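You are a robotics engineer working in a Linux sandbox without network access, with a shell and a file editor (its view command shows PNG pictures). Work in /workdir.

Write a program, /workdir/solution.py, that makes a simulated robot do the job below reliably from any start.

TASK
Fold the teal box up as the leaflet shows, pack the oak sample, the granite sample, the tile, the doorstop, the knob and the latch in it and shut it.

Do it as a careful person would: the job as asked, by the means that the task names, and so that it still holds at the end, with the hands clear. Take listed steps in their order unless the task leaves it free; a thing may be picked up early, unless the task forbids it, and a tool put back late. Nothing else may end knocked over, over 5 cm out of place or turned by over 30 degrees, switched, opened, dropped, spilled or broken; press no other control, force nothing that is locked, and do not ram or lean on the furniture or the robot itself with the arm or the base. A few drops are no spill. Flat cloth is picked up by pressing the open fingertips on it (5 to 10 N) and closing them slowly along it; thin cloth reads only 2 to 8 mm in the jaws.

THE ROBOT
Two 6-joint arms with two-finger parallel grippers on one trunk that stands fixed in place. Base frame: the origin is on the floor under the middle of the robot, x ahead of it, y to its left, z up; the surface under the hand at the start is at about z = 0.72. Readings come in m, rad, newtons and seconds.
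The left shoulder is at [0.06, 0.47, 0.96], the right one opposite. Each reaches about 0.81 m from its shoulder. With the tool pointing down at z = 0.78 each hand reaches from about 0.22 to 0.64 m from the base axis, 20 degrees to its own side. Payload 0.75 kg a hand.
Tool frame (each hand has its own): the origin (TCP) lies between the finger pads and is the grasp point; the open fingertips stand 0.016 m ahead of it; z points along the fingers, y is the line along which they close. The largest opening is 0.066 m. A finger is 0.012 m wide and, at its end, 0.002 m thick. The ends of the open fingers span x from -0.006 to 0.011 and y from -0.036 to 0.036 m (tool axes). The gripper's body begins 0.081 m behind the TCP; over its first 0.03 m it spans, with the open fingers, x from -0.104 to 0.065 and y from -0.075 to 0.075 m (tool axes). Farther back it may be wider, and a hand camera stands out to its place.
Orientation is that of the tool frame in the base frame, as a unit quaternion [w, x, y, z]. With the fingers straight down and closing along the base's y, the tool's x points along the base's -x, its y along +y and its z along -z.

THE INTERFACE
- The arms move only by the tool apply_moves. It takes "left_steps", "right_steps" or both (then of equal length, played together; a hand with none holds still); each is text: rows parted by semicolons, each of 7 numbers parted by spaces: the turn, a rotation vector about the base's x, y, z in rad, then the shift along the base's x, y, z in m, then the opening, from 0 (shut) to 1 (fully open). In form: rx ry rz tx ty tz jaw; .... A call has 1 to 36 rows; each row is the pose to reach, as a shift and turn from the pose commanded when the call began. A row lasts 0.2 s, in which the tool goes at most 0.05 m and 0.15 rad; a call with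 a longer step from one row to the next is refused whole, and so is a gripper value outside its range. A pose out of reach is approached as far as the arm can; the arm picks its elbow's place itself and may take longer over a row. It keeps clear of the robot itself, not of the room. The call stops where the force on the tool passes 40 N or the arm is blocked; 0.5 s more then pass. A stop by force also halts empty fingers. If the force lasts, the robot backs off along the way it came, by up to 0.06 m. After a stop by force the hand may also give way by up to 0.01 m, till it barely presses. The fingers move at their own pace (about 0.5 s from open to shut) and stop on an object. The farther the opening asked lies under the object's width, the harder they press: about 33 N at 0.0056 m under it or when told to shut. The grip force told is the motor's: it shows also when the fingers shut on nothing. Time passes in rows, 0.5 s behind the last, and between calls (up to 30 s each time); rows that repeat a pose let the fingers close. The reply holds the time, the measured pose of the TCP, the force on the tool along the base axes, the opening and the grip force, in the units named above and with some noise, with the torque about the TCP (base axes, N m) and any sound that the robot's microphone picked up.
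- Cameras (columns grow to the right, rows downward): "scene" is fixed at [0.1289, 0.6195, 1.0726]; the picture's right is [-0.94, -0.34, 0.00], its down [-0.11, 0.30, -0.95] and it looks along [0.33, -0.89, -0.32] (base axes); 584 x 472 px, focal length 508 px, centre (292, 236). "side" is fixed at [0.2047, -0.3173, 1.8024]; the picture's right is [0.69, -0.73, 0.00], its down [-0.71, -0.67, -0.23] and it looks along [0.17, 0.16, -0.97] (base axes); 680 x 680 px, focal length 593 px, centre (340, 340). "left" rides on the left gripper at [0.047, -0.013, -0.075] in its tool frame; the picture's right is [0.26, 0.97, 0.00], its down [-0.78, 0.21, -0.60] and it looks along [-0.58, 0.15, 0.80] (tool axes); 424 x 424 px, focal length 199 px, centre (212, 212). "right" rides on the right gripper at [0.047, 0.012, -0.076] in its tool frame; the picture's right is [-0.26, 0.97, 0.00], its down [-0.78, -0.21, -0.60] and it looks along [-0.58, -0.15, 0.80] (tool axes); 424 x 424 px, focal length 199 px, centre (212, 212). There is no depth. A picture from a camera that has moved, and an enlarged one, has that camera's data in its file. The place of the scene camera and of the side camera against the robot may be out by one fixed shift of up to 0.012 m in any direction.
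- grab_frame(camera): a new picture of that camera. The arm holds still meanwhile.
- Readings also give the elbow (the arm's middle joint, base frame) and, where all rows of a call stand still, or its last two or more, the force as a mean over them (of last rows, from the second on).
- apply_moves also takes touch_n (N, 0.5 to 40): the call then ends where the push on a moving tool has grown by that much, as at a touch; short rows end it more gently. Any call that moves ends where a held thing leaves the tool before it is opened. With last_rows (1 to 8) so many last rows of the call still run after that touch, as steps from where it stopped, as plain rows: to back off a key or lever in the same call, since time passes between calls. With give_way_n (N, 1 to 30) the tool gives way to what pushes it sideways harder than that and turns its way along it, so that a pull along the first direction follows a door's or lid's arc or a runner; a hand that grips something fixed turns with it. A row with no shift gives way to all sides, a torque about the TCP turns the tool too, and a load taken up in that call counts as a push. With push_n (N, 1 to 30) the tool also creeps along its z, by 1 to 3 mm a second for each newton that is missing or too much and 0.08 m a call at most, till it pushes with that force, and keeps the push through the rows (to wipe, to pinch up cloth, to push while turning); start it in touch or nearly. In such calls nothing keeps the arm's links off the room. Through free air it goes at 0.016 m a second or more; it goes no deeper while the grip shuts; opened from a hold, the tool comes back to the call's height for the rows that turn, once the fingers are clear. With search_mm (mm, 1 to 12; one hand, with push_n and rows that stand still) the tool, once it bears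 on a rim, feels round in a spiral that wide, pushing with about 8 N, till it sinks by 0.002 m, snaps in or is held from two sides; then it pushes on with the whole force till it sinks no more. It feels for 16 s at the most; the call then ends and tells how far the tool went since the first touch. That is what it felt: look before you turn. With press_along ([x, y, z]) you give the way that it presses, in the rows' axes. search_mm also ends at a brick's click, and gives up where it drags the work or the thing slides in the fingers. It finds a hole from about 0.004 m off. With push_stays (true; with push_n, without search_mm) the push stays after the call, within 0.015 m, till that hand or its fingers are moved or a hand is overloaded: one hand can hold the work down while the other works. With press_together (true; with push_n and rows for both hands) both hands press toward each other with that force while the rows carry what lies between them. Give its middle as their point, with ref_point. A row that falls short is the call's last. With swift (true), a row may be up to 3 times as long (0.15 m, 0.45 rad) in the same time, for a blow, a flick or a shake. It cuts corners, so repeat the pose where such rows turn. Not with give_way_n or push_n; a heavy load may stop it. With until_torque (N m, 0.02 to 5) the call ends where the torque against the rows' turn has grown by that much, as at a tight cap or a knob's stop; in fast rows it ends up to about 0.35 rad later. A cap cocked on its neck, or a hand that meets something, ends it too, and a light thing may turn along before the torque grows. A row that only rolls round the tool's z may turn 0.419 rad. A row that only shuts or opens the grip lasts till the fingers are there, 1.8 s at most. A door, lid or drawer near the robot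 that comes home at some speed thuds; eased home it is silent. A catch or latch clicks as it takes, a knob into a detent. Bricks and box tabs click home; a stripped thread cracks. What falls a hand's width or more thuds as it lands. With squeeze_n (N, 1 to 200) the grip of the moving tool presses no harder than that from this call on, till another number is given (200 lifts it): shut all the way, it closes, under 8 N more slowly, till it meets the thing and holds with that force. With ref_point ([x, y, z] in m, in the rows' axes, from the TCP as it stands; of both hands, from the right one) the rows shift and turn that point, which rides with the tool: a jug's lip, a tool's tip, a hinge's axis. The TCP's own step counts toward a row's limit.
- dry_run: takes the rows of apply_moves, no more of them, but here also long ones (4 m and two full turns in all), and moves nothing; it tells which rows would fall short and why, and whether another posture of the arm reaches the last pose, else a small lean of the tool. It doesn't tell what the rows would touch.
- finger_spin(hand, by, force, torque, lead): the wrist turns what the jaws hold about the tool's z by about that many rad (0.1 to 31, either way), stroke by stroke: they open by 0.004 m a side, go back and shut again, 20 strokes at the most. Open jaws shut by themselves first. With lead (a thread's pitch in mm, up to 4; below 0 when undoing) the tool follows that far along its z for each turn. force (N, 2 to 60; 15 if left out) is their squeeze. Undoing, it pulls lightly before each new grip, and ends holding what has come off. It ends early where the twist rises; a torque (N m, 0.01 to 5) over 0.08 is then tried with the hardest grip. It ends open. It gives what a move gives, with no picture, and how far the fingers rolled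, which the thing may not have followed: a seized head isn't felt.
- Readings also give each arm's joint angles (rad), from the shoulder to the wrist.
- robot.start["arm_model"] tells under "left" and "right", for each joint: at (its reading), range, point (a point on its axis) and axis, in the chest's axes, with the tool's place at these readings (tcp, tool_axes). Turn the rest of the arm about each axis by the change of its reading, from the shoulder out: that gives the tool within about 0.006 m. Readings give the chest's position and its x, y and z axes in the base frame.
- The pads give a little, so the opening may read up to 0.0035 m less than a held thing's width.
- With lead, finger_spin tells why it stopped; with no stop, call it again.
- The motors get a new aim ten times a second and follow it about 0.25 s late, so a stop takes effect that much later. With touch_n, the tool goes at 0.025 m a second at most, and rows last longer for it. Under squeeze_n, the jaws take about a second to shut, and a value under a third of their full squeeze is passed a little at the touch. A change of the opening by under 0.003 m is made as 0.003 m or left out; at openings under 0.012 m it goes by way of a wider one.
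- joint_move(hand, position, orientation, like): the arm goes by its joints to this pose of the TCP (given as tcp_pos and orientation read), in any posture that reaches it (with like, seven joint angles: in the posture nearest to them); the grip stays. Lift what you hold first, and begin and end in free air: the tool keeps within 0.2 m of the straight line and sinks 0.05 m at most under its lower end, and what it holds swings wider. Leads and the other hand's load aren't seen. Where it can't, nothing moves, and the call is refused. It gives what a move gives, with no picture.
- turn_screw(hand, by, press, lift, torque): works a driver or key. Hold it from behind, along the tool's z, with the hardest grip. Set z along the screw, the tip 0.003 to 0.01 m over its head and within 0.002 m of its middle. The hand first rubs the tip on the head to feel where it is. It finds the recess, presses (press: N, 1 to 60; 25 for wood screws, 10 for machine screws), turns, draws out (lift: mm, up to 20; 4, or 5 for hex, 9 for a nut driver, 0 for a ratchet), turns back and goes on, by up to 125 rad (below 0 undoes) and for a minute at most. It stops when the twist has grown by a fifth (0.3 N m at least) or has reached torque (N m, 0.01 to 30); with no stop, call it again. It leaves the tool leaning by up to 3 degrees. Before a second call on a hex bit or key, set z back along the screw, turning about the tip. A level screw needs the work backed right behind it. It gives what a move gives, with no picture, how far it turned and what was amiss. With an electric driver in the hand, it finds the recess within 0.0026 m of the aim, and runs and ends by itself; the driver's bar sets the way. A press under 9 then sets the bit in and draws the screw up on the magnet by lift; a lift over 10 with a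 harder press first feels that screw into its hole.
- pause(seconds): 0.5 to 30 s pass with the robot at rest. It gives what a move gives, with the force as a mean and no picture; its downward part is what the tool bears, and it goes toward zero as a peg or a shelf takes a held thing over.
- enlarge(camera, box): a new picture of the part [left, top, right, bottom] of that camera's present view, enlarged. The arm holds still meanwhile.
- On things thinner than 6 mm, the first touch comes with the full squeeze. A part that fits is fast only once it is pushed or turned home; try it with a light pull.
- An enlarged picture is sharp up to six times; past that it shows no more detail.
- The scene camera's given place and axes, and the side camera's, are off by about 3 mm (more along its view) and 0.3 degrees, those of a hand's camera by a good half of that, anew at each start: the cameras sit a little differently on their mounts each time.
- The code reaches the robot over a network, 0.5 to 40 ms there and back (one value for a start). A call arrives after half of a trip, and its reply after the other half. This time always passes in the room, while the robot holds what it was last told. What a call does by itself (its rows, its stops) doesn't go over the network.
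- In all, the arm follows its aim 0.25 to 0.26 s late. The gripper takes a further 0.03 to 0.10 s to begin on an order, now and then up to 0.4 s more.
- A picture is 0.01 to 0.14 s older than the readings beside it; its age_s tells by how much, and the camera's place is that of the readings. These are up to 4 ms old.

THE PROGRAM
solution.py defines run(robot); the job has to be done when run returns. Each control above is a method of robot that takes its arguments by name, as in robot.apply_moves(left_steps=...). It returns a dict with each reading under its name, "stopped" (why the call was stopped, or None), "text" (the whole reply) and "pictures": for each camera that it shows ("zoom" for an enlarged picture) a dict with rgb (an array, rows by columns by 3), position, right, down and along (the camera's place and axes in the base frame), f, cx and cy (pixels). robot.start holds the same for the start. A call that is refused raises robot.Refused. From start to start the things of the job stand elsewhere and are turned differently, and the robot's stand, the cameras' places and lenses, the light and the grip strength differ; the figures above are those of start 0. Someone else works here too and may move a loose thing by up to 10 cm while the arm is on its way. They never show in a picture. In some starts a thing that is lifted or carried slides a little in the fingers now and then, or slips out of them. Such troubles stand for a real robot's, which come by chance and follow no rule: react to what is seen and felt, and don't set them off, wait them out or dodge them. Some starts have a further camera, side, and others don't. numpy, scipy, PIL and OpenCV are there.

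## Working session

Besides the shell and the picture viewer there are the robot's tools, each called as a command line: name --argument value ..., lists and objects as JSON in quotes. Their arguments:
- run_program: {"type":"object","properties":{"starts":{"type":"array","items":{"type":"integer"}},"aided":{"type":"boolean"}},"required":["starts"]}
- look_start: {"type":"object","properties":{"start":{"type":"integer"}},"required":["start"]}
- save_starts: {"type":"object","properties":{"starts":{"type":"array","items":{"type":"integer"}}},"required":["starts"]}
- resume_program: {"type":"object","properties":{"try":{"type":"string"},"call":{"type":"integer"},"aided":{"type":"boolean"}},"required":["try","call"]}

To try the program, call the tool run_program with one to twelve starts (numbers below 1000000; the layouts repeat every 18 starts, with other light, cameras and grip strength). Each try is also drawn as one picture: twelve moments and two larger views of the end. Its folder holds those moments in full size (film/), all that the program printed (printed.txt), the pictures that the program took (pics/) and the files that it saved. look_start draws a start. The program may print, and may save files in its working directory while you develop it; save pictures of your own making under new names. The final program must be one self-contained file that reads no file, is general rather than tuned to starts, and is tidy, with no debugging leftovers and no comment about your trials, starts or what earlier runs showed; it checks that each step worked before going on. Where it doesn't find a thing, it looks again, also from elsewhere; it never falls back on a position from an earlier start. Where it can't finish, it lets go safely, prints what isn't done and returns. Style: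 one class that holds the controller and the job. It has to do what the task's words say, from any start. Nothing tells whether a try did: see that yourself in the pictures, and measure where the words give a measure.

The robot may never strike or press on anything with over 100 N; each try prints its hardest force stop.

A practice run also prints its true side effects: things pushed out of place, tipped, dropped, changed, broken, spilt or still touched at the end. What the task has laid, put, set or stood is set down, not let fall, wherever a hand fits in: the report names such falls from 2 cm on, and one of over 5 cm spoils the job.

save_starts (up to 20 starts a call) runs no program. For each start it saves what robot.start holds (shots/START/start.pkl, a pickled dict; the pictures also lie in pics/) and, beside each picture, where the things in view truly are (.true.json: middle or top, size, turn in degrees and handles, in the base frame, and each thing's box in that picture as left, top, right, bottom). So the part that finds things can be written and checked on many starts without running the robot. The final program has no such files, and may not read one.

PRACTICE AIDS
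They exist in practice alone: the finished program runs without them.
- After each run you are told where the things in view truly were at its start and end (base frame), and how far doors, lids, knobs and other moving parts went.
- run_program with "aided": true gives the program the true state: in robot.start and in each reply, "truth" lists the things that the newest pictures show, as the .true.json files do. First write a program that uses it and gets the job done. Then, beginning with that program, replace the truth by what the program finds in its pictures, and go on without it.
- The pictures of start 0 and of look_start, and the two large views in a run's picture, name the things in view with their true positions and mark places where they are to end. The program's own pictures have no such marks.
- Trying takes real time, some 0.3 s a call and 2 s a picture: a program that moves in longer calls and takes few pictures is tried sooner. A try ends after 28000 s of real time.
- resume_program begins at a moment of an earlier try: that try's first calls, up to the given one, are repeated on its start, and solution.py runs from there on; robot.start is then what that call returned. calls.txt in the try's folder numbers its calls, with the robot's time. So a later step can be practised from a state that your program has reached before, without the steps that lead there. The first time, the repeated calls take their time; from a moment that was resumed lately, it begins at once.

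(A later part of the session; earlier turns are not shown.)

```bash
cd /workdir/dev; cat g.py c.py
```

```text
import itertools
from types import SimpleNamespace

import cv2
import numpy as np
from scipy.spatial.transform import Rotation

# Lengths are in mm and angles in degrees; joint angles alone are in radians.
HANDS = ('left', 'right')
TABLE = 720.0
OPEN = 65.9


def vec(*values):
    return np.array(values, float)


def shift(x=0.0, y=0.0, z=0.0):
    frame = np.eye(4)
    frame[:3, 3] = x, y, z
    return frame


def spin(rotvec):
    frame = np.eye(4)
    frame[:3, :3] = Rotation.from_rotvec(rotvec).as_matrix()
    return frame


def turn(axis, degrees):
    """Turn about 'x', 'y' or 'z'; an array of angles gives an array of frames."""
    angle = np.radians(degrees)
    i, j = {'x': (1, 2), 'y': (2, 0), 'z': (0, 1)}[axis]
    frame = np.zeros(np.shape(angle) + (4, 4)) + np.eye(4)
    frame[..., i, i] = frame[..., j, j] = np.cos(angle)
    frame[..., j, i] = np.sin(angle)
    frame[..., i, j] = -np.sin(angle)
    return frame


def inverse(frame):
    return np.linalg.inv(frame)


def apply(frame, points):
    return points @ np.swapaxes(frame[..., :3, :3], -1, -2) + (frame[..., None, :3, 3] if np.ndim(points) > 1 else frame[..., :3, 3])


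def turn_between(a, b):
    return Rotation.from_matrix(b[:3, :3] @ a[:3, :3].T).as_rotvec()


def gap(a, b):
    """Distance and angle between two frames."""
    return np.linalg.norm(b[:3, 3] - a[:3, 3]), np.degrees(np.linalg.norm(turn_between(a, b)))


def blend(a, b, share):
    frame = spin(share * turn_between(a, b)) @ a
    frame[:3, 3] = a[:3, 3] + share * (b[:3, 3] - a[:3, 3])
    return frame


def sweep(first, last, step=10.0):
    return np.linspace(first, last, int(np.ceil(abs(last - first) / step)) + 1)


def on_table(pose):
    """Frame of a place (x, y, yaw) on the table, or of an array of them."""
    pose = np.asarray(pose, float)
    frame = turn('z', pose[..., 2])
    frame[..., :2, 3] = pose[..., :2]
    frame[..., 2, 3] = TABLE
    return frame


# ---------------------------------------------------------------- the arms
# A hand's frame has the tool's axes and lies midway between the fingertips.
SHOULDER = {'left': vec(60, 470, 960), 'right': vec(60, -470, 960)}
JOINT_SIGN = {'left': vec(-1, 1, 1, -1, 1, -1), 'right': np.ones(6)}
JOINT_AXES = 'zyyzyz'
LINKS = ((0, 0, 0), (59.5, 0, 300), (0, 0, 300), (0, 0, 0), (0, 0, 0), (0, 0, 199.8))
JOINT_LOW = vec(-3.05, -1.81, 0.30, -3.05, -1.83, -3.05)
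JOINT_HIGH = vec(3.05, 1.22, 3.10, 3.05, 2.19, 3.05)
JOINT_STIFFNESS = vec(150, 300, 230, 25, 170, 15) * 1000  # N mm per rad
TIPS = shift(2, 0, 15)
DOWN = turn('y', 180)
ROLLS = (np.eye(4), turn('z', 180))
HAND_HULL = np.array(
    [(x, y, -65) for x in (-28, 28) for y in (-45, 45)]
    + [(x, y, z) for x in (-66, 63) for y in (-75, 75) for z in (-96, -126)]
    + [(-110, y, z) for y in (-30, 30) for z in (-100, -160)]
    + [(x, y, z) for x in (-35, 35) for y in (-35, 35) for z in (-155, -185, -215)], float)
PLATE_FRONT, PLATE_TOP = 180.0, 833.0


def chain(hand, q):
    """Frames of the six joints and, last, of the hand."""
    frame, frames = shift(*SHOULDER[hand]), []
    for axis, angle, link in zip(JOINT_AXES, np.degrees(q), LINKS):
        frame = frame @ turn(axis, angle)
        frames.append(frame)
        frame = frame @ shift(*link)
    return np.array(frames + [frame @ TIPS])


def forward(hand, q):
    return chain(hand, q)[-1]


def backward(hand, frames):
    """Joint angles for hand frames, in both postures of the wrist (first axis)."""
    wrist = (frames @ inverse(shift(*LINKS[5]) @ TIPS))[..., :3, 3] - SHOULDER[hand]
    out, up = np.hypot(wrist[..., 0], wrist[..., 1]), wrist[..., 2]
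    upper, lower, crook = np.hypot(59.5, 300), 300.0, np.arctan2(59.5, 300)
    bend = np.arccos(np.clip((out ** 2 + up ** 2 - upper ** 2 - lower ** 2) / (2 * upper * lower), -1, 1))
    q1 = np.arctan2(wrist[..., 1], wrist[..., 0])
    q2 = np.arctan2(out, up) - np.arctan2(lower * np.sin(bend), upper + lower * np.cos(bend)) - crook
    q3 = bend + crook
    m = turn('y', -np.degrees(q2 + q3)) @ turn('z', -np.degrees(q1)) @ frames
    q4, q6 = np.arctan2(m[..., 1, 2], m[..., 0, 2]), np.arctan2(m[..., 2, 1], -m[..., 2, 0])
    q5 = np.arccos(np.clip(m[..., 2, 2], -1, 1))
    return np.stack([np.stack([q1, q2, q3, q4, q5, q6], -1),
                     np.stack([q1, q2, q3, q4 - np.copysign(np.pi, q4), -q5, q6 - np.copysign(np.pi, q6)], -1)])


def nearest(postures, like):
    postures = like + (postures - like + np.pi) % (2 * np.pi) - np.pi
    far = np.abs(postures - like).sum(-1, keepdims=True)
    return np.where(far[0] <= far[1], postures[0], postures[1])


def joint_path(hand, frames):
    """Joint angles along paths of frames (..., n, 4, 4), begun with the forearm rolled least."""
    postures = backward(hand, frames)
    first = postures[:, ..., 0, :]
    path = [np.where(np.abs(first[0][..., 3:4]) < 1.9, first[0], first[1])]
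    for i in range(1, frames.shape[-3]):
        path.append(nearest(postures[:, ..., i, :], path[-1]))
    return np.stack(path, -2)


# ---------------------------------------------------------------- the box
# Its frame lies on the table under the middle of the floor; y points to the front wall.
CARD = 3.0


def make_panels():
    """Each panel's parent, its hinge (x outward, z up) and its outline, all in the flat blank."""
    def whole(half):
        return half + [(-x, y) for x, y in half[::-1]]

    def hinge(x, y, heading):
        return shift(x, y, CARD / 2) @ turn('z', heading)

    panels = {
        'floor': (None, np.eye(4), whole([(96.5, -101.5), (96.5, 101.5)])),
        'front': ('floor', hinge(0, 101.5, 90), whole([(96.5, 101.5), (98, 107), (98, 150.5)])),
        'rim': ('front', hinge(0, 150.5, 90), whole([(93.8, 150.5), (93.8, 157.3)])),
        'inner': ('rim', hinge(0, 157.3, 90),
                  whole([(93.8, 157.3), (91, 203.5), (71, 203.5), (69, 206.3), (38, 206.3), (36, 203.5)])),
        'back': ('floor', hinge(0, -101.5, -90), whole([(96.3, -151), (96.3, -101.5)])),
        'lid': ('back', hinge(0, -151, -90), whole([(92.5, -344), (92.5, -151)])),
        'tuck': ('lid', hinge(0, -343, -90), whole([(75.5, -385), (86, -343)]))}
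    for mark, k in (('+', 1), ('-', -1)):
        def half(outline):
            return [(k * x, y) for x, y in outline[::k]]
        panels['side' + mark] = ('floor', hinge(k * 96.5, 0, 90 - 90 * k),
                                 half([(96.5, -99), (145.5, -99), (145.5, 99), (96.5, 99)]))
        panels['front ear' + mark] = ('side' + mark, hinge(k * 122, 98.2, 90),
                                      half([(100, 98.2), (143.7, 98.2), (143.7, 136.5), (134.5, 157), (100, 157)]))
        panels['back ear' + mark] = ('side' + mark, hinge(k * 122, -98.2, -90),
                                     half([(100, -155), (134.3, -155), (143.5, -135.5), (143.5, -98.2), (100, -98.2)]))
        panels['wing' + mark] = ('lid', hinge(k * 91, -255, 90 - 90 * k),
                                 half([(91, -337.5), (133, -321.5), (133, -202), (122, -181), (114, -170.5),
                                       (107, -164), (100, -160), (91, -157.5)]))
    return {name: SimpleNamespace(parent=parent, hinge=frame, unhinge=inverse(frame), outline=np.array(outline, float))
            for name, (parent, frame, outline) in panels.items()}


PANELS = make_panels()


def folded(bends):
    """For each panel, the frame that takes its flat outline to where these bends put it."""
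    frames = {}
    for name, panel in PANELS.items():
        own = panel.hinge @ turn('y', -bends.get(name, 0.0)) @ panel.unhinge
        frames[name] = frames[panel.parent] @ own if panel.parent else own
    return frames


def crease(name, bends):
    """Frame of a panel's hinge, fixed to its parent."""
    return folded(bends)[PANELS[name].parent] @ PANELS[name].hinge


def facing(hinge, angle, out, along=0.0, off=0.0):
    """Hand that points at a hinge from `angle`, its tips `out` from it and `off` to the outer side."""
    return hinge @ turn('y', -angle) @ shift(out, along, -off) @ turn('y', -90) @ turn('z', 90)


def rim_points(bends, step=20.0):
    """Points all round every panel, in the box's frame."""
    points = []
    for name, frame in folded(bends).items():
        outline = PANELS[name].outline
        for a, b in zip(outline, np.roll(outline, -1, 0)):
            edge = np.linspace(a, b, int(np.linalg.norm(b - a) / step) + 1, endpoint=False)
            points.append(apply(frame, np.c_[edge, np.full(len(edge), CARD / 2)]))
    return np.concatenate(points)


class Stuck(Exception):
    """A step that cannot be done."""


class BoxPacker:
    # ------------------------------------------------------------ driving the arms
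    def __init__(self, robot):
        self.robot = robot
        self.arms = {hand: SimpleNamespace(offset=np.zeros(6), way=np.zeros(6), trim=np.zeros((2, 6)),
                                           push=np.zeros(3), roll=ROLLS[0], jaw=OPEN) for hand in HANDS}
        self.place = vec(0, 0, 0)
        self.bends = dict.fromkeys(PANELS, 0.0)
        self.things = {}
        self.read(robot.start)

    @property
    def box(self):
        return on_table(self.place)

    def read(self, reply):
        self.reply = reply
        for hand, arm in self.arms.items():
            if hand + '_tcp_pos' in reply:
                arm.q = np.delete(reply[hand + '_joint angles'], 2) * JOINT_SIGN[hand]
                arm.width = reply[hand + '_width'] * 1000
                arm.force = np.array(reply[hand + '_force'])
        return reply

    def hand(self, hand):
        """Where a hand is, in the base frame."""
        return forward(hand, self.arms[hand].q + self.arms[hand].offset)

    def aim(self, hand):
        return forward(hand, self.arms[hand].want + self.arms[hand].offset)

    def reset(self, hand, frame, like=None):
        """Go by the joints to a frame as the motors read it, so that the command is known again."""
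        arm, tcp = self.arms[hand], frame @ inverse(TIPS)
        before = arm.q
        like = nearest(backward(hand, frame), before) if like is None else like
        self.read(self.robot.joint_move(
            hand=hand, position=list(tcp[:3, 3] / 1000), like=list(np.insert(like * JOINT_SIGN[hand], 2, 0)),
            orientation=list(np.roll(Rotation.from_matrix(tcp[:3, :3]).as_quat(), 1))))
        arm.command, arm.want, arm.way, arm.push = tcp, arm.q, np.sign(arm.q - before), np.zeros(3)
        arm.lost = False

    def lead(self, hand, q):
        """How far the command has to lead the joints, against their friction and the wanted push."""
        arm, frames = self.arms[hand], chain(hand, q)
        axes = np.array([frame[:3, 'xyz'.index(axis)] for frame, axis in zip(frames, JOINT_AXES)])
        points, tips, along = frames[:6, :3, 3], frames[6, :3, 3], frames[6, :3, 2]
        weight = 1.2 * points[2] + 0.9 * (tips - 215 * along) + 1.1 * (tips - 125 * along) - 3.2 * points[1]
        load = -np.cross(axes[1], weight)[2] / 1040
        rising = vec(2.2, -4.5 * load, 1, 3.5, 3, 3) / 1000 + arm.trim[0]
        falling = vec(-2.2, -29.5 * load, -13, -2.5, -5, -4) / 1000 + arm.trim[1]
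        return (rising * (1 + arm.way) + falling * (1 - arm.way)) / 2 \
            + np.cross(axes, tips - points) @ arm.push / JOINT_STIFFNESS

    def command(self, hand, q):
        arm = self.arms[hand]
        arm.way = np.clip(arm.way + (q - arm.want) / 0.0007, -1, 1)
        arm.want = q
        return forward(hand, q + self.lead(hand, q)) @ inverse(TIPS)

    def send(self, hand, commands, **options):
        """Play commanded TCP frames; tells whether they ran to their end."""
        arm, rows = self.arms[hand], []
        last = arm.command
        for command in commands:
            distance, angle = gap(last, command)
            count = int(max(distance / 48, angle / 8.2)) + 1
            rows += [blend(last, command, (i + 1) / count) for i in range(count)]
            last = command
        for i in range(0, len(rows), 36):
            text = '; '.join(' '.join('%.5f' % value for value in (
                *turn_between(arm.command, row), *(row - arm.command)[:3, 3] / 1000, arm.jaw / OPEN))
                for row in rows[i:i + 36])
            reply = self.read(self.robot.apply_moves(**{hand + '_steps': text}, **options))
            arm.command = rows[i:i + 36][-1]
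            if reply['stopped']:
                self.note('STOP ' + reply['stopped'][:100])
                arm.command, arm.want = forward(hand, arm.q) @ inverse(TIPS), arm.q
                arm.push, arm.lost = np.zeros(3), True
                return False
        return True

    def move(self, hand, path, step=30.0, twist=6.0, push=None, settle=False, frame=None):
        """Take a hand through frames given in the box's frame; `push` is the force to end with."""
        arm = self.arms[hand]
        last, goals = self.aim(hand), []
        for goal in (self.box if frame is None else frame) @ np.reshape(path, (-1, 4, 4)) @ arm.roll:
            distance, angle = gap(last, goal)
            count = int(max(distance / step, angle / twist)) + 1
            goals += [blend(last, goal, (i + 1) / count) for i in range(count)]
            last = goal
        pushes = [arm.push] * len(goals)
        if push is not None:
            push = self.box[:3, :3] @ (vec(0, 0, -push) if np.isscalar(push) else vec(*push))
            goals += goals[-1:] * (3 - len(goals))
            pushes = np.linspace(arm.push, push, len(goals) + 1)[1:]
        commands = []
        for goal, arm.push in zip(goals, pushes):
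            commands.append(self.command(hand, nearest(backward(hand, goal), arm.want + arm.offset) - arm.offset))
        done = self.send(hand, commands)
        if done and settle:
            self.settle(hand)
        return done

    def settle(self, hand):
        """Work off what is left between a free hand and its aim."""
        arm = self.arms[hand]
        for _ in range(2):
            distance, angle = gap(self.hand(hand), self.aim(hand))
            if distance < 1.2 and angle < 0.8:
                return
            error = arm.want - arm.q
            large = np.abs(error) > vec(1, 0.8, 1, 2.5, 2, 4) / 1000
            gain = np.where(error * arm.way > 0, 0.9, 0.5)
            arm.trim[(arm.way < 0) * 1, np.arange(6)] += np.clip(error, -0.008, 0.008) * large * gain
            arm.way = np.where(large, np.sign(error), arm.way)
            self.send(hand, [self.command(hand, arm.want)])

    def jaws(self, hand, width, squeeze=200):
        arm = self.arms[hand]
        arm.jaw = min(width, OPEN)
        self.send(hand, [arm.command], squeeze_n=squeeze)
        return arm.width

    def wait(self, seconds):
        self.read(self.robot.pause(seconds=seconds))

    def rise(self, hand, height):
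        """Straight up, till no part of the hand is lower than this over the table."""
        aim = self.aim(hand)
        lack = TABLE + height - min(aim[2, 3], apply(aim, HAND_HULL)[:, 2].min())
        if lack > 1:
            self.move(hand, shift(z=lack) @ aim @ self.arms[hand].roll, step=45, push=0, frame=np.eye(4))

    def travel(self, hand, frame, posture):
        """By the joints to a frame high in the air."""
        arm = self.arms[hand]
        goal = nearest(backward(hand, frame), posture) - arm.offset
        if not arm.lost:
            count = int(np.abs(goal - arm.want).max() / 0.13) + 1
            self.send(hand, [self.command(hand, q) for q in np.linspace(arm.want, goal, count + 1)[1:]])
        if arm.lost or np.abs(arm.q - goal).max() > 0.6:
            self.reset(hand, forward(hand, goal), goal)

    def approach(self, hand, path, width, frame=None):
        """Bring a hand from above to the first frame of a path, rolled the way that suits the whole path."""
        arm = self.arms[hand]
        frame = self.box if frame is None else frame
        path = frame @ np.array(path)
        rooms = [self.room(hand, path @ roll) for roll in ROLLS]
        rolling = [abs(joint_path(hand, path @ roll)[0, 5] - arm.q[5]) for roll in ROLLS]
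        best = int(np.argmax(np.minimum(rooms, 20) - rolling))
        self.note('room %s %s' % (hand, np.round(rooms)))
        height = rim_points(self.bends)[:, 2].max() + 45
        self.rise(hand, height)
        arm.roll, arm.jaw = ROLLS[best], width
        first = path[0] @ arm.roll
        lack = TABLE + height - min(first[2, 3], apply(first, HAND_HULL)[:, 2].min())
        self.travel(hand, shift(z=max(lack, 0)) @ first, joint_path(hand, path @ arm.roll)[0])
        self.move(hand, path[0], settle=True, frame=np.eye(4))

    def park(self, hand):
        side = 1 if hand == 'left' else -1
        self.approach(hand, [shift(300, side * 420, 1020) @ DOWN], OPEN, frame=np.eye(4))

    # ------------------------------------------------------------ finding room
    def clearance(self, points):
        """Distance of points from the leaflet, which leans back from its foot."""
        ahead, aside, height = np.moveaxis(apply(inverse(self.leaflet), points), -1, 0)
        return np.maximum(0.8 * (0.73 * height - ahead), np.maximum(np.abs(aside) - 215, height - 270))

    def room(self, hand, paths):
        """Least margin of paths (..., n, 4, 4) to the joints' limits, the robot's plate and the leaflet."""
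        q = joint_path(hand, paths)
        joints = (np.minimum(q - JOINT_LOW, JOINT_HIGH - q) * vec(100, 250, 100, 100, 100, 100)).min((-1, -2))
        swing = np.abs(np.diff(q[..., 3], prepend=q[..., :1, 3])).max(-1)
        points = apply(paths, HAND_HULL)
        plate = np.maximum(points[..., 0] - PLATE_FRONT, points[..., 2] - PLATE_TOP)
        return np.minimum(np.minimum(joints, 50 * (1.2 - swing)),
                          np.minimum(plate + 10, self.clearance(points)).min((-1, -2)))

    def box_room(self, places, support=()):
        """Least margin of the box at these places to what is around it."""
        frames = on_table(places)
        points = apply(frames, rim_points(self.bends))
        room = np.minimum(self.clearance(points), np.where(points[..., 2] > TABLE + 30, points[..., 0] - PLATE_FRONT, 99))
        for thing in self.things.values():
            beside = np.linalg.norm(points[..., :2] - thing.place[:2], axis=-1) - thing.radius
            room = np.minimum(room, np.maximum(beside, points[..., 2] - TABLE - 25))
        corners = np.concatenate([PANELS[name].outline for name in ('floor', *support)])
        corners = apply(frames, np.c_[corners, np.zeros(len(corners))])
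        return np.minimum(room.min(-1), corners[..., 0].min(-1) - self.table_edge + 10)

    def room_for(self, places, needs, support):
        room = self.box_room(places, support)
        for hand, path in needs:
            good = room > -15
            paths = on_table(places[good])[:, None] @ np.array(path)
            room[good] = np.minimum(room[good], np.max([self.room(hand, paths @ roll) for roll in ROLLS], 0))
        return room

    def best_place(self, needs, support=()):
        """Where the box should stand for these (hand, path) needs; its own place if that will do."""
        places = np.array([self.place, *itertools.product(range(280, 561, 10), range(-460, -99, 20), range(-48, 41, 8))])
        room = self.room_for(places, needs, support)
        way = np.linalg.norm((places - self.place) * (1, 1, 3), axis=1)
        best = 0 if room[0] > 12 else np.argmax(np.minimum(room, 28) - way / 60 - 3 * (way > 0))
        self.note('place %s room %.0f (here %.0f)' % (np.round(places[best]), room[best], room[0]))
        return places[best]

    def route(self, place):
        return np.linspace(self.place, place, int(np.abs((place - self.place) * (1, 1, 3)).max() / 25) + 2)

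    def drag(self, grip, place):
        """Slide the box to a place by a grip that the right hand has on it."""
        if np.any(place != self.place):
            self.move('right', on_table(self.route(place)) @ shift(z=1) @ grip, step=20, twist=4, frame=np.eye(4))
            self.place = place
            self.move('right', grip)

    def make_room(self, needs, support=()):
        """Carry the box, by one of its side walls, to where the hands can do what comes next."""
        place = self.best_place(needs, support)
        if np.all(place == self.place):
            return
        route = on_table(self.route(place))
        grips = [facing(crease(side, self.bends), self.bends[side], 24, along)
                 for side in ('side+', 'side-') if self.bends[side] > 60 for along in (0, -45, 45)]
        grip = max(grips, key=lambda g: min(25, max(self.room('right', route @ g @ roll) for roll in ROLLS)))
        above = grip @ shift(z=-50)
        self.approach('right', [above, *inverse(self.box) @ route @ grip], 26)
        self.move('right', grip)
        self.jaws('right', 0)
        self.drag(grip, place)
        self.jaws('right', 20)
        self.move('right', above)
        self.look()
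```

```bash
cd /workdir/dev; cat j.py dv.py e22.py e23.py
```

```text
    # ------------------------------------------------------------ folding
    @staticmethod
    def ear_pinch(ear, angle, width, height=0.0):
        """The inner fingertip stands just behind an ear's hinge, the outer one beyond the ear's end."""
        inward = -5 * np.sign(PANELS[ear].hinge[0, 1] * PANELS[ear].hinge[0, 3])
        return facing(PANELS[ear].hinge @ shift(-3.2, inward, CARD / 2 + height), angle, 0, off=width / 2)

    def ear_pinch_path(self, ear):
        return [self.ear_pinch(ear, 87.6, 63, 45)] + [self.ear_pinch(ear, angle, 60) for angle in sweep(88, 138)]

    def tip_ear(self, ear):
        """Tip a flat ear up by its end edge, so that it can be taken hold of."""
        arm = self.arms['right']
        self.approach('right', self.ear_pinch_path(ear), OPEN)
        for level in (87.0, 85.5, 88.0, 84.0):
            self.move('right', self.ear_pinch(ear, level, 64, 5), settle=True)
            self.move('right', self.ear_pinch(ear, level, 64), push=8)
            self.jaws('right', 0, squeeze=7)
            self.note('pinched')
            if arm.width > 52:
                self.move('right', self.ear_pinch(ear, 93, arm.width), twist=0.5, push=16)
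                self.note('caught')
            for angle in (102, 120, 138):
                if arm.width > 45:
                    self.move('right', self.ear_pinch(ear, angle, arm.width), twist=2.4)
            self.note('tipped')
            if arm.width > 45:
                break
            self.move('right', shift(z=10) @ self.aim('right') @ arm.roll, push=0, frame=np.eye(4))
            self.jaws('right', OPEN)
        else:
            raise Stuck('the %s does not come up' % ear)
        width = arm.width
        self.jaws('right', OPEN)
        self.move('right', self.ear_pinch(ear, 110, (width + OPEN) / 2))
        self.move('right', self.ear_pinch(ear, 110, OPEN, 45), push=0)
        self.look()

    @staticmethod
    def ear_edges(ear, angle, height=0.0):
        """The fingers lie against the long edges of a tipped ear, whose side wall stands at `angle`."""
        hinge = PANELS[PANELS[ear].parent].hinge
        along = 126 * np.sign(hinge[1, 1] * PANELS[ear].hinge[1, 3])
        return facing(hinge @ turn('y', -angle) @ shift(25.4, along, 4.5 + height), 90, 0)

    def wall_path(self, name, rest, top, length):
        hinge = crease(name, self.bends)
        return [facing(hinge, 65, length + 25, off=22)] + [facing(hinge, angle, 24) for angle in sweep(65, top)]

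    def raise_side(self, ear):
        """Hold a tipped ear by its edges, take the blank to where there is room, and turn the side wall up a little."""
        side = PANELS[ear].parent
        lift = [self.ear_edges(ear, angle) for angle in sweep(0, 55)]
        place = self.best_place([('right', lift), ('right', self.wall_path(side, 24, 140, 49))])
        route = inverse(self.box) @ on_table(self.route(place))
        self.approach('right', [self.ear_edges(ear, 0, 45), *route @ lift[0], *route[-1] @ lift], 62)
        self.move('right', lift[0], step=15, settle=True)
        self.jaws('right', 0, squeeze=25)
        self.note('edge grip')
        self.drag(lift[0], place)
        self.move('right', lift)
        self.note('lifted')
        self.move('right', [self.ear_edges(ear, angle) for angle in sweep(45, 25)])
        self.jaws('right', 56)
        self.move('right', self.ear_edges(ear, 25, 60))
        self.look()

    def take_flap(self, hinge, rest, angle, length, out, path):
        """Shut the jaws on a flap's faces; the hand may point more steeply than the flap lies. Gives the grip's radius."""
        slant = np.radians(angle - rest)
        outer, inner = length * np.sin(slant) + CARD / 2, out * np.tan(slant) - CARD / 2
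        off = (outer + inner) / 2 - 1
        self.approach('right', [facing(hinge, angle, length + 20, off=off), *path], max(outer - inner + 9, 20))
        self.move('right', facing(hinge, angle, out, off=off), step=15, settle=True)
        self.jaws('right', 0)
        self.note('flap grip')
        radius = out / np.cos(slant) + 3 * np.sin(slant)
        self.move('right', facing(hinge, angle, radius), step=6)
        return radius

    def overbend(self, name, length, top=140, hold=20):
        """Bend a flap far past upright and hold it there, so that it springs back to about upright."""
        hinge, rest = crease(name, self.bends), self.bends[name]
        first = max(65, rest)
        radius = self.take_flap(hinge, rest, first, length, 18 if rest < 45 else 24,
                                [facing(hinge, angle, 24) for angle in sweep(first, top)])
        self.move('right', [facing(hinge, angle, radius) for angle in sweep(first, top)])
        self.note('over')
        self.wait(hold)
        self.move('right', [facing(hinge, angle, radius) for angle in sweep(top, 82)])
        self.jaws('right', 22)
        self.move('right', facing(hinge, 82, length + 25))
        self.look()

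    def ear_grip(self, ear, angle, out=42.0, depth=14.0):
        """The hand comes down along the hinge of an upright ear and has it between the fingers."""
        hinge = crease(ear, self.bends)
        up = np.sign(hinge[2, 1])
        return hinge @ turn('y', -angle) @ shift(out, up * (21.7 - depth), 0) @ turn('x', 90 * up)

    def ear_path(self, ear):
        rest = self.bends[ear]
        return [self.ear_grip(ear, rest, depth=-30)] + [self.ear_grip(ear, angle) for angle in sweep(rest, 158)]

    @staticmethod
    def holding_down(mark):
        """The left hand's shut fingers on the front flap, away from the side wall with this mark."""
        tips = shift(-55 if mark == '+' else 55, 183, CARD) @ turn('x', -35) @ DOWN @ turn('z', 90)
        return [shift(z=40) @ tips, tips]

    def hold_down(self, path, newtons=14):
        """Lower the left hand till it bears on what is under it."""
        arm = self.arms['left']
        self.approach('left', path, 0)
        self.move('left', shift(z=14) @ path[-1], step=10)
        free = arm.force[2]
        for height in range(10, -30, -2):
            self.move('left', shift(z=height) @ path[-1])
            if arm.force[2] - free > newtons:
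                break
        self.note('held at %d' % height, 'left')

    def turn_ear(self, ear):
        self.approach('right', self.ear_path(ear), 22)
        self.look()
        path = self.ear_path(ear)
        self.move('right', path[:2], step=15, settle=True)
        self.jaws('right', 0)
        self.move('right', path[2:], twist=8)
        self.note('ear over')
        self.wait(15)
        self.move('right', [self.ear_grip(ear, angle) for angle in sweep(158, 90)], twist=8)
        self.jaws('right', 16)
        self.move('right', self.ear_grip(ear, 90, depth=-30))

    def turn_ears(self, mark):
        ears = [ear for ear in ('front ear' + mark, 'back ear' + mark) if self.bends[ear] < 75]
        hold = self.holding_down(mark)
        self.make_room([('left', hold)] + [('right', self.ear_path(ear)) for ear in ears])
        self.hold_down(hold)
        for ear in ears:
            self.turn_ear(ear)
        self.move('left', hold[0])
        self.look()

    def tilt_path(self, wall, ear):
        hinge, grip = PANELS[wall].hinge, self.ear_grip(ear, self.bends[ear], 32, 28)
        return [grip @ shift(z=-55)] + [hinge @ turn('y', angle) @ inverse(hinge) @ grip for angle in sweep(0, 50)]

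    def tilt_tray(self, wall):
        """Tip the tray over a flat wall's hinge: the table bends the wall, which then stands off it."""
        path = self.tilt_path(wall, wall + ' ear-')
        self.make_room([('right', path)], (wall,))
        self.approach('right', path, 20)
        self.move('right', path[1], step=15, settle=True)
        self.jaws('right', 0)
        self.move('right', path[2:], push=10)
        self.note('tilted')
        self.wait(10)
        self.move('right', path[:0:-1], push=0)
        self.jaws('right', 16)
        self.move('right', path[0])
        self.look()

    def raise_front(self):
        """Take the whole front flap deep between the fingers and bring the front wall upright."""
        hinge = PANELS['front'].hinge
        path = [facing(hinge, angle, 42) for angle in sweep(45, 110)]
        self.make_room([('right', [facing(hinge, 45, 120, off=24)] + path)], ('front',))
        radius = self.take_flap(hinge, self.bends['front'], 45, 94, 40, path)
        self.move('right', [facing(hinge, angle, radius) for angle in sweep(45, 110)])
        self.note('front up')
        self.wait(15)
        self.move('right', [facing(hinge, angle, radius) for angle in sweep(110, 58)])
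        self.jaws('right', 30)
        self.move('right', facing(hinge, 58, 125))
        self.look()

    @staticmethod
    def inner_grip(front, curl, out=24.0):
        return facing(crease('inner', {'front': front, 'rim': curl / 2}), curl / 2, out)

    def curl_inner(self):
        """Bend the two creases of the wall's top, while the front wall is kept low."""
        front, curl = self.bends['front'], self.bends['rim'] + self.bends['inner']
        low = front - 4
        path = [self.inner_grip(front, curl, 75)] + [self.inner_grip(low, c) for c in sweep(curl, 141 - low)]
        self.make_room([('right', path)])
        self.approach('right', path, 22)
        self.move('right', path[1], step=15, settle=True)
        self.jaws('right', 0)
        self.move('right', path[2:], push=15)
        self.note('curled')
        self.wait(15)
        self.move('right', [self.inner_grip(front, c) for c in sweep(141 - front, 50)], push=0)
        self.jaws('right', 24)
        self.move('right', self.inner_grip(front, 50, 75))
        self.look()

    @staticmethod
    def rolling(front, curl, angle, width, slide=0.0):
        """The inner fingertip lies on the inner wall, or the back of that finger on the wall's edge."""
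        wall = crease('inner', {'front': front, 'rim': curl / 2}) @ turn('y', -curl / 2)
        slant = max(angle + 20 - front - curl, 0)
        contact = wall @ shift(46, 0, -CARD / 2) @ turn('y', -slant) @ shift(-13, 0, 0)
        return facing(shift(0, contact[1, 3] - slide, contact[2, 3]) @ turn('z', 90), angle, 0, off=width / 2 + 2)

    def roll_in(self):
        front, curl = self.bends['front'], self.bends['rim'] + self.bends['inner']
        path = [shift(0, 10, 25) @ self.rolling(front, curl, 120, OPEN)]
        path += [self.rolling(*key) for key in (
            (front, curl, 120, OPEN), (front + 2, 70, 120, OPEN, 6), (front + 4, 90, 120, OPEN, 10),
            (58, 110, 110, OPEN, 10), (65, 125, 95, OPEN, 10), (75, 135, 90, OPEN, 10))]
        self.make_room([('right', path)])
        self.approach('right', path, OPEN)
        for frame in path[1:]:
            self.move('right', frame, step=8, push=8)
            self.note('roll')
        self.snap(); self.snap('right')
        for width, height in ((40, 26), (28, 20), (18, 16), (0, 15)):
            self.arms['right'].jaw = width
            self.move('right', facing(shift(0, 93 - max(width, 9) / 2, height) @ turn('z', 90), 90, 0), step=4)
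            self.note('pinch')
        self.snap()
        self.jaws('right', 30)
        self.note('let go')
        self.move('right', shift(z=70) @ facing(shift(0, 88, 15) @ turn('z', 90), 90, 0), push=0)
        self.look()

import pickle
np.set_printoptions(precision=1, suppress=True, linewidth=200)
TN={'front wall':'front','wall top':'rim','inner wall':'inner','back wall':'back','lid':'lid','lid flap':'tuck'}
for a_,m_ in(('left','+'),('right','-')): TN.update({a_+' side':'side'+m_,a_+' front ear':'front ear'+m_,a_+' back ear':'back ear'+m_,a_+' lid wing':'wing'+m_})
DQ6={'right':vec(10.5,8.8,-12.1,-26,4.3,-4.3)/1e3,'left':vec(3.6,-11.2,11.2,-15.5,-13.9,-2.6)/1e3*JOINT_SIGN['left']}
def short(n): return n.replace('front ','f').replace('back ','b')
class Dev(BoxPacker):
    tb=None; shown=None; verbose=1
    def read(s,r):
        super().read(r)
        if s.tb is None: s.tb={}; s.shown={}; s.tbox=None
        for t in r.get('truth',[]) or []:
            if 'now' in t: s.tb[TN[t['name'][9:]]]=t['now']
            elif t['name']=='teal box': s.tbox=t
            elif t['name'] in('oak sample','granite sample','tile','doorstop','knob','latch'):
                s.things[t['name']]=SimpleNamespace(place=vec(t['centre'][0]*1e3,t['centre'][1]*1e3,t['yaw']),radius=np.hypot(*t['size'][:2])*500)
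        for l in r.get('text','').split('\n'):
            if 'sound' in l or 'short' in l or 'heard' in l: print('   !',l[:140])
        return r
    def tplace(s): t=s.tbox; return vec(t['centre'][0]*1e3,t['centre'][1]*1e3,t['yaw']%360-180)
    def note(s,text,hand='right'):
        if text[:4]=='room' and max(map(float,text.split('[')[1][:-1].split()))>8: return
        if text[:4] in('room','plac'): print(text); return
        a=s.arm=s.arms[hand]; B=inverse(s.box); e=(B@s.hand(hand)-B@s.aim(hand))[:3,3]
        ch={short(n):v for n,v in s.tb.items() if abs(v-s.shown.get(n,0))>1}; s.shown.update({n:v for n,v in s.tb.items() if short(n) in ch})
        d=B[:3,:3]@np.r_[(s.tplace()-s.place)[:2],0]
        print(f"[{text}] w{a.width:.1f} e{np.round(e)} F{np.round(B[:3,:3]@a.force)} box{np.round([d[0],d[1],s.tbox['centre'][2]*1e3-721.5,s.tplace()[2]-s.place[2],s.tbox['tilt']])}".replace('. ',' ').replace('.]',']').replace('  ',' '),str(ch).replace("'",'').replace(': ',' '))
    def look(s,tag='look'):
        s.note(tag); s.place=s.tplace(); s.bends.update(s.tb)
    def snap(s,cam='scene',P=(0,0,30),half=200):
        if cam in('left','right'): return s.read(s.robot.grab_frame(camera=cam))
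        pic=PICS[cam]; d=apply(s.box,vec(*P))/1e3-pic['position']; z=d@pic['along']
        u=pic['cx']+pic['f']*(d@pic['right'])/z; v=pic['cy']+pic['f']*(d@pic['down'])/z; k=pic['f']*half/1e3/z
        H,W=pic['shape']; kx=k*W/H; u=np.clip(u,kx,W-kx); v=np.clip(v,k,H-k)
        return s.read(s.robot.enlarge(camera=cam,box=[int(b) for b in(u-kx,v-k,u+kx,v+k)]))
    def begin(s,bends=None):
        for h in HANDS: s.arms[h].offset=DQ6[h]
        s.leaflet=on_table((670,-80,0)); s.table_edge=200
        for n,(x,y,r) in dict(a=(588,107,16),b=(360,123,22),c=(464,148,41),d=(268,173,37)).items(): s.things[n]=SimpleNamespace(place=vec(x,y,0),radius=r)
        if bends: s.tb={**bends,**s.tb}
        s.shown=dict(s.tb)
        if s.tbox is None: s.read(s.robot.grab_frame(camera='scene'))
        s.place=s.tplace(); s.bends.update(s.tb)
        for h in HANDS: s.reset(h,shift(z=15)@forward(h,s.arms[h].q)); s.arms[h].jaw=s.arms[h].width
    def must(s,n,lo):
        if s.bends[n]<lo: raise SystemExit('FAIL '+n)
    def end(s): print('END',len(open('calls.txt').readlines()) if 0 else '',{n:v for n,v in s.tb.items() if abs(v)>1})
PICS={'scene': {'position': [-0.1326, 1.4752, 1.3194], 'right': [-0.9493, -0.3143, 0.0], 'down': [-0.0934, 0.282, -0.9549], 'along': [0.3001, -0.9065, -0.2971], 'f': 648.4, 'cx': 292.0, 'cy': 236.0, 'shape': [472, 584]}, 'side': {'position': [0.2578, -0.0938, 1.8417], 'right': [0.2755, -0.9613, 0.0], 'down': [-0.9447, -0.2707, -0.185], 'along': [0.1778, 0.051, -0.9827], 'f': 586.9, 'cx': 340.0, 'cy': 340.0, 'shape': [680, 680]}}
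def run(robot):
    b=Dev(robot); b.begin()
    b.tip_ear('back ear-'); b.must('back ear-',12); b.raise_side('back ear-'); b.overbend('side-',49); b.must('side-',70)
    b.make_room([('right',b.ear_pinch_path('back ear+'))])
    b.tip_ear('back ear+'); b.must('back ear+',12); b.raise_side('back ear+'); b.overbend('side+',49); b.must('side+',70)
    b.turn_ears('-'); b.turn_ears('+'); b.park('left'); b.end()
def run(robot):
    b=Dev(robot); b.begin({'front ear-': 88.7, 'side-': 82.8, 'back ear-': 7.2, 'front ear+': 87.9, 'side+': 81.9})
    b.turn_ears('+'); b.turn_ears('-'); b.park('left')
    b.tilt_tray('front'); b.must('front',15); b.raise_front(); b.must('front',35); b.curl_inner(); b.roll_in(); b.end()
```

resume_program --try "runs/034_start6" --call 225 --aided true

```text
start 6: the program ran to its end; ended at 693 s after 149 calls; force stops 6, the hardest at 52 N; side effects: none; picture: runs/035_start6/film.png
truly, at the start (base frame, m): teal box middle [0.447, -0.156, 0.721], turned -170.0 degrees; oak sample middle [0.268, 0.173, 0.729], turned -67.0 degrees; teal box inside top [0.447, -0.158, 0.723], turned -170.0 degrees; granite sample middle [0.565, 0.218, 0.729], turned -100.0 degrees; tile middle [0.437, 0.289, 0.729], turned 39.0 degrees; doorstop middle [0.36, 0.123, 0.731], turned -65.0 degrees; knob middle [0.588, 0.107, 0.731], turned -72.0 degrees; latch middle [0.464, 0.148, 0.73], turned 172.0 degrees; teal box right front ear middle [0.306, -0.051, 0.721], turned to -0.0 degrees (shut 90.0, open 0.0); teal box right side middle [0.327, -0.177, 0.721], turned to 0.0 degrees (shut 90.0, open 0.0); teal box front wall middle [0.425, -0.032, 0.721], turned to -0.0 degrees (shut 90.0, open 0.0); teal box wall top middle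 [0.421, -0.004, 0.721], turned to -0.0 degrees (shut 90.0, open 0.0); teal box inner wall middle [0.416, 0.023, 0.721], turned to 0.0 degrees (shut 90.0, open 0.0); teal box right back ear middle [0.349, -0.301, 0.721], turned to 0.0 degrees (shut 90.0, open 0.0); teal box back wall middle [0.468, -0.281, 0.721], turned to -0.0 degrees (shut 90.0, open 0.0); teal box left front ear middle [0.544, -0.01, 0.721], turned to -0.0 degrees (shut 90.0, open 0.0)
truly, at the end (base frame, m): teal box middle [0.357, -0.347, 0.722], turned -173.0 degrees; oak sample middle [0.268, 0.173, 0.729], turned -67.0 degrees; teal box inside top [0.357, -0.348, 0.723], turned -173.0 degrees; granite sample middle [0.565, 0.218, 0.729], turned -100.0 degrees; tile middle [0.437, 0.289, 0.729], turned 39.0 degrees; doorstop middle [0.36, 0.123, 0.731], turned -65.0 degrees; knob middle [0.588, 0.107, 0.731], turned -72.0 degrees; latch middle [0.464, 0.148, 0.73], turned 172.0 degrees; teal box inner wall middle [0.34, -0.221, 0.785], turned to 1.5 degrees (shut 90.0, open 0.0); teal box wall top middle [0.339, -0.212, 0.759], turned to 62.3 degrees (shut 90.0, open 0.0); teal box front wall middle [0.341, -0.228, 0.739], turned to 44.7 degrees (shut 90.0, open 0.0); teal box right front ear middle [0.274, -0.26, 0.749], turned to 92.4 degrees (shut 90.0, open 0.0); teal box left front ear middle [0.414, -0.241, 0.749], turned to 92.6 degrees (shut 90.0, open 0.0); teal box right side middle [0.258, -0.36, 0.746], turned to 83.1 degrees (shut 90.0, open 0.0); teal box left side middle [0.455, -0.334, 0.746], turned to 83.5 degrees (shut 90.0, open 0.0); teal box right back ear middle [0.298, -0.453, 0.749], turned to 90.0 degrees (shut 90.0, open 0.0)
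truly, parts that move: teal box right front ear turns from 90 (shut) to 0 (open) degrees: -0 at the start, -6.6 to 154.3 on the way, 92.4 at the end; teal box right side turns from 90 (shut) to 0 (open) degrees: 0 at the start, -0.2 to 138.9 on the way, 83.1 at the end; teal box front wall turns from 90 (shut) to 0 (open) degrees: -0 at the start, -5.8 to 78.8 on the way, 44.7 at the end; teal box wall top turns from 90 (shut) to 0 (open) degrees: -0 at the start, -0.1 to 107 on the way, 62.3 at the end; teal box inner wall turns from 90 (shut) to 0 (open) degrees: 0 at the start, 0 to 11.7 on the way, 1.5 at the end; teal box right back ear turns from 90 (shut) to 0 (open) degrees: 0 at the start, -7.4 to 158 on the way, 90 at the end; teal box back wall turns from 90 (shut) to 0 (open) degrees: -0 at the start, -0.5 to 1.2 on the way, -0 at the end; teal box left front ear turns from 90 (shut) to 0 (open) degrees: -0 at the start, -7.5 to 154.6 on the way, 92.6 at the end
0] F[ 0 0 -4] box[ -2 -12  0  0  0] {inner 1.1, rim 12.7, front 43.7}
place [ 349. -316.    8.] room 42 (here 42)
[curled] w1.9 e[-9 -6 -9] F[ 2 -0 4] box[-6 -5 0 2 0] {inner 11.7, rim 100.7, front 26.8}
[look] w23.8 e[0 0 1] F[-0 -0 -3] box[-2 -1 0 0 0] {inner 0.5, rim 55.2, front 37.8}
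place [ 347. -317.    8.] room 37 (here 37)
[roll] w65.9 e[-5 -4 -6] F[1 2 4] box[0 0 0 0 0] {rim 67.0, front 31.0}
[roll] w65.9 e[-5 -3 -4] F[ 3 3 -2] box[0 0 0 0 0] {inner 2.6, rim 76.4, front 38.8}
[roll] w65.9 e[-5 -1 -3] F[ 3 3 -1] box[0 0 0 0 0] {inner 4.2, rim 87.8, front 46.3}
[roll] w65.6 e[-3 2 -1] F[-3 -0 7] box[ 1 -2 -0 0 0] {fear- 102.5, side- 83.9, fear+ 103.0, side+ 83.7, inner 5.7, rim 97.3, front 63.3}
[roll] w65.6 e[-2 5 7] F[-9 -2 24] box[ 1 -2 -0 0 0] {fear- 108.9, side- 87.8, fear+ 109.4, side+ 87.8, inner 7.4, rim 98.8, front 67.6}
[STOP stopped in row 3 (right hand): the force on the tool passed its limit at 40 N (the readings are from] w65.9 e[-3 11 16] F[0 1 7] box[ 1 -2 -0 0 0] {inner 10.0, rim 96.9}
[roll] w65.9 e[0 0 0] F[0 1 7] box[ 1 -2 -0 0 0] {}
[STOP stopped in row 11 (right hand): the force on the tool passed its limit at 46 N (the readings are fro] w40.0 e[-1 41 29] F[-0 -0 7] box[ 2 7 -0 0 0] {fear- 110.1, front 65.9}
[pinch] w40.0 e[0 0 0] F[-0 -0 7] box[ 2 7 -0 0 0] {}
[STOP stopped in row 10 (right hand): the force on the tool passed its limit at 44 N (the readings are fro] w28.1 e[ 1 35 35] F[-1 -1 7] box[ 4 11 -0 -1 0] {fear- 104.5, fear+ 105.2, rim 98.5, front 63.4}
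[pinch] w28.1 e[0 0 0] F[-1 -1 7] box[ 4 11 -0 -1 0] {}
[STOP stopped in row 10 (right hand): the force on the tool passed its limit at 41 N (the readings are fro] w18.1 e[ 2 29 38] F[-0 -0 5] box[ 5 11 0 -1 0] {fear- 99.8, fear+ 100.5, rim 101.1, front 58.1}
[pinch] w18.1 e[0 0 0] F[-0 -0 5] box[ 5 11 0 -1 0] {}
[STOP stopped in row 10 (right hand): the force on the tool passed its limit at 40 N (the readings are fro] w0.0 e[ 4 27 37] F[2 1 2] box[ 6 7 0 -1 0] {fear- 94.2, side- 85.1, fear+ 94.1, side+ 85.2, inner 6.9, rim 107.0, front 42.6}
[pinch] w0.0 e[0 0 0] F[2 1 2] box[ 6 7 0 -1 0] {}
[let go] w29.7 e[-1 1 1] F[-1 1 3] box[ 6 0 -0 -1 0] {fear- 104.7, fear+ 104.6, front 50.2}
[look] w30.0 e[3 1 7] F[ 1 1 -3] box[ 6 -31  0 -1  0] {fear- 92.4, side- 83.1, fear+ 92.6, side+ 83.5, inner 1.5, rim 62.3, front 44.7}
END  {'front ear-': 92.4, 'side-': 83.1, 'back ear-': 90.0, 'front ear+': 92.6, 'side+': 83.5, 'back ear+': 89.9, 'inner': 1.5, 'rim': 62.3, 'front': 44.7}
```

```bash
cd /workdir; dev/last 200; ls runs/035_start6/pics | tail; cat dev/mont.py
```

```text
place [ 393. -245.   -5.] room 56 (here 56)
[held at -6] w0.0 e[ 6 -5 15] F[-6 9 17] box[ 2 -5 0 -1 0] {}
[look] w21.9 e[-2 -0 -1] F[ 3 2 -3] box[ 3 -6 0 -1 0] {}
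[ear over] w1.9 e[-0 -2 -1] F[-5 -4 1] box[-2 -2 0 0 0] {bear+ 157.6}
[look] w15.9 e[ 1 -1 -1] F[ 1 1 -4] box[-2 -1 0 0 0] {bear+ 89.9}
place [ 390. -240.    0.] room 30 (here -26)
[look] w19.7 e[ 2 -2 1] F[ 1 0 -3] box[-1 0 0 0 0] {}
[held at -10] w0.0 e[ 3 -8 21] F[-7 9 16] box[ 3 -5 0 -1 0] {}
[look] w22.7 e[0 0 0] F[-1 -0 -4] box[ 3 -6 0 -1 0] {}
[ear over] w1.9 e[ 1 -1 -0] F[ 4 2 -5] box[-1 -0 0 0 0] {bear- 157.5}
[look] w15.9 e[-0 -0 -0] F[-0 0 -4] box[-2 2 0 0 0] {bear- 90.0}
place [ 380. -260.    0.] room 31 (here 11)
[look] w19.7 e[2 0 0] F[-0 0 -3] box[ 0 -2 0 0 0] {}
[tilted] w1.9 e[-3 0 -2] F[-0 -3 12] box[-11 23 74 -6 47] {fear- 82.1, side- 79.4, front 47.5}
[look] w15.9 e[-1 1 1] F[-0 0 -4] box[-18 -14  0 -9  0] {fear- 79.4, side- 83.1, front 24.9}
place [ 350. -300.    8.] room 30 (here -46)
[look] w19.7 e[ 1 -2 2] F[ 1 0 -3] box[-2 -4 0 0 0] {}
[flap grip] w2.7 e[ 1 -1 1] F[-4 -4 5] box[ 0 -6 0 0 0] {inner 7.0, rim 18.3, front 16.7}
[front up] w2.4 e[1 7 8] F[ 2 3 10] box[ -1 -18 -0  0  0] {fear- 87.0, side- 81.2, inner 3.4, rim 28.3, front 77.8}
[look] w30.0 e[-1 1 0] F[ 0 0 -4] box[ -2 -12  0  0  0] {inner 1.1, rim 12.7, front 43.7}
place [ 349. -316.    8.] room 42 (here 42)
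[curled] w1.9 e[-9 -6 -9] F[ 2 -0 4] box[-6 -5 0 2 0] {inner 11.7, rim 100.7, front 26.8}
[look] w23.8 e[0 0 1] F[-0 -0 -3] box[-2 -1 0 0 0] {inner 0.5, rim 55.2, front 37.8}
place [ 347. -317.    8.] room 37 (here 37)
[roll] w65.9 e[-5 -4 -6] F[1 2 4] box[0 0 0 0 0] {rim 67.0, front 31.0}
[roll] w65.9 e[-5 -3 -4] F[ 3 3 -2] box[0 0 0 0 0] {inner 2.6, rim 76.4, front 38.8}
[roll] w65.9 e[-5 -1 -3] F[ 3 3 -1] box[0 0 0 0 0] {inner 4.2, rim 87.8, front 46.3}
[roll] w65.6 e[-3 2 -1] F[-3 -0 7] box[ 1 -2 -0 0 0] {fear- 102.5, side- 83.9, fear+ 103.0, side+ 83.7, inner 5.7, rim 97.3, front 63.3}
[roll] w65.6 e[-2 5 7] F[-9 -2 24] box[ 1 -2 -0 0 0] {fear- 108.9, side- 87.8, fear+ 109.4, side+ 87.8, inner 7.4, rim 98.8, front 67.6}
[STOP stopped in row 3 (right hand): the force on the tool passed its limit at 40 N (the readings are from] w65.9 e[-3 11 16] F[0 1 7] box[ 1 -2 -0 0 0] {inner 10.0, rim 96.9}
[roll] w65.9 e[0 0 0] F[0 1 7] box[ 1 -2 -0 0 0] {}
[STOP stopped in row 11 (right hand): the force on the tool passed its limit at 46 N (the readings are fro] w40.0 e[-1 41 29] F[-0 -0 7] box[ 2 7 -0 0 0] {fear- 110.1, front 65.9}
[pinch] w40.0 e[0 0 0] F[-0 -0 7] box[ 2 7 -0 0 0] {}
[STOP stopped in row 10 (right hand): the force on the tool passed its limit at 44 N (the readings are fro] w28.1 e[ 1 35 35] F[-1 -1 7] box[ 4 11 -0 -1 0] {fear- 104.5, fear+ 105.2, rim 98.5, front 6
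[pinch] w28.1 e[0 0 0] F[-1 -1 7] box[ 4 11 -0 -1 0] {}
[STOP stopped in row 10 (right hand): the force on the tool passed its limit at 41 N (the readings are fro] w18.1 e[ 2 29 38] F[-0 -0 5] box[ 5 11 0 -1 0] {fear- 99.8, fear+ 100.5, rim 101.1, front 58
[pinch] w18.1 e[0 0 0] F[-0 -0 5] box[ 5 11 0 -1 0] {}
[STOP stopped in row 10 (right hand): the force on the tool passed its limit at 40 N (the readings are fro] w0.0 e[ 4 27 37] F[2 1 2] box[ 6 7 0 -1 0] {fear- 94.2, side- 85.1, fear+ 94.1, side+ 85.2, 
[pinch] w0.0 e[0 0 0] F[2 1 2] box[ 6 7 0 -1 0] {}
[let go] w29.7 e[-1 1 1] F[-1 1 3] box[ 6 0 -0 -1 0] {fear- 104.7, fear+ 104.6, front 50.2}
[look] w30.0 e[3 1 7] F[ 1 1 -3] box[ 6 -31  0 -1  0] {fear- 92.4, side- 83.1, fear+ 92.6, side+ 83.5, inner 1.5, rim 62.3, front 44.7}
END  {'front ear-': 92.4, 'side-': 83.1, 'back ear-': 90.0, 'front ear+': 92.6, 'side+': 83.5, 'back ear+': 89.9, 'inner': 1.5, 'rim': 62.3, 'front': 44.7}
412_zoom.json
412_zoom.png
413_right.json
413_right.png
418_zoom.json
418_zoom.png
import sys,cv2,numpy as np
out,cols,w=sys.argv[1],int(sys.argv[2]),int(sys.argv[3])
ims=[]
for f in sys.argv[4:]:
    im=cv2.imread(f); im=cv2.resize(im,(w,int(im.shape[0]*w/im.shape[1])),interpolation=cv2.INTER_AREA if w<im.shape[1] else cv2.INTER_CUBIC)
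    cv2.putText(im,f.split('/')[-1][:-4],(4,16),0,.5,(0,255,255),1); ims.append(im)
rows=[]
for i in range(0,len(ims),cols):
    r=ims[i:i+cols]; H=max(x.shape[0] for x in r)
    r=[np.pad(x,((0,H-x.shape[0]),(0,0),(0,0))) for x in r]+[np.zeros((H,w,3),np.uint8)]*(cols-len(r))
    rows.append(np.hstack(r))
cv2.imwrite(out,np.vstack(rows))
```

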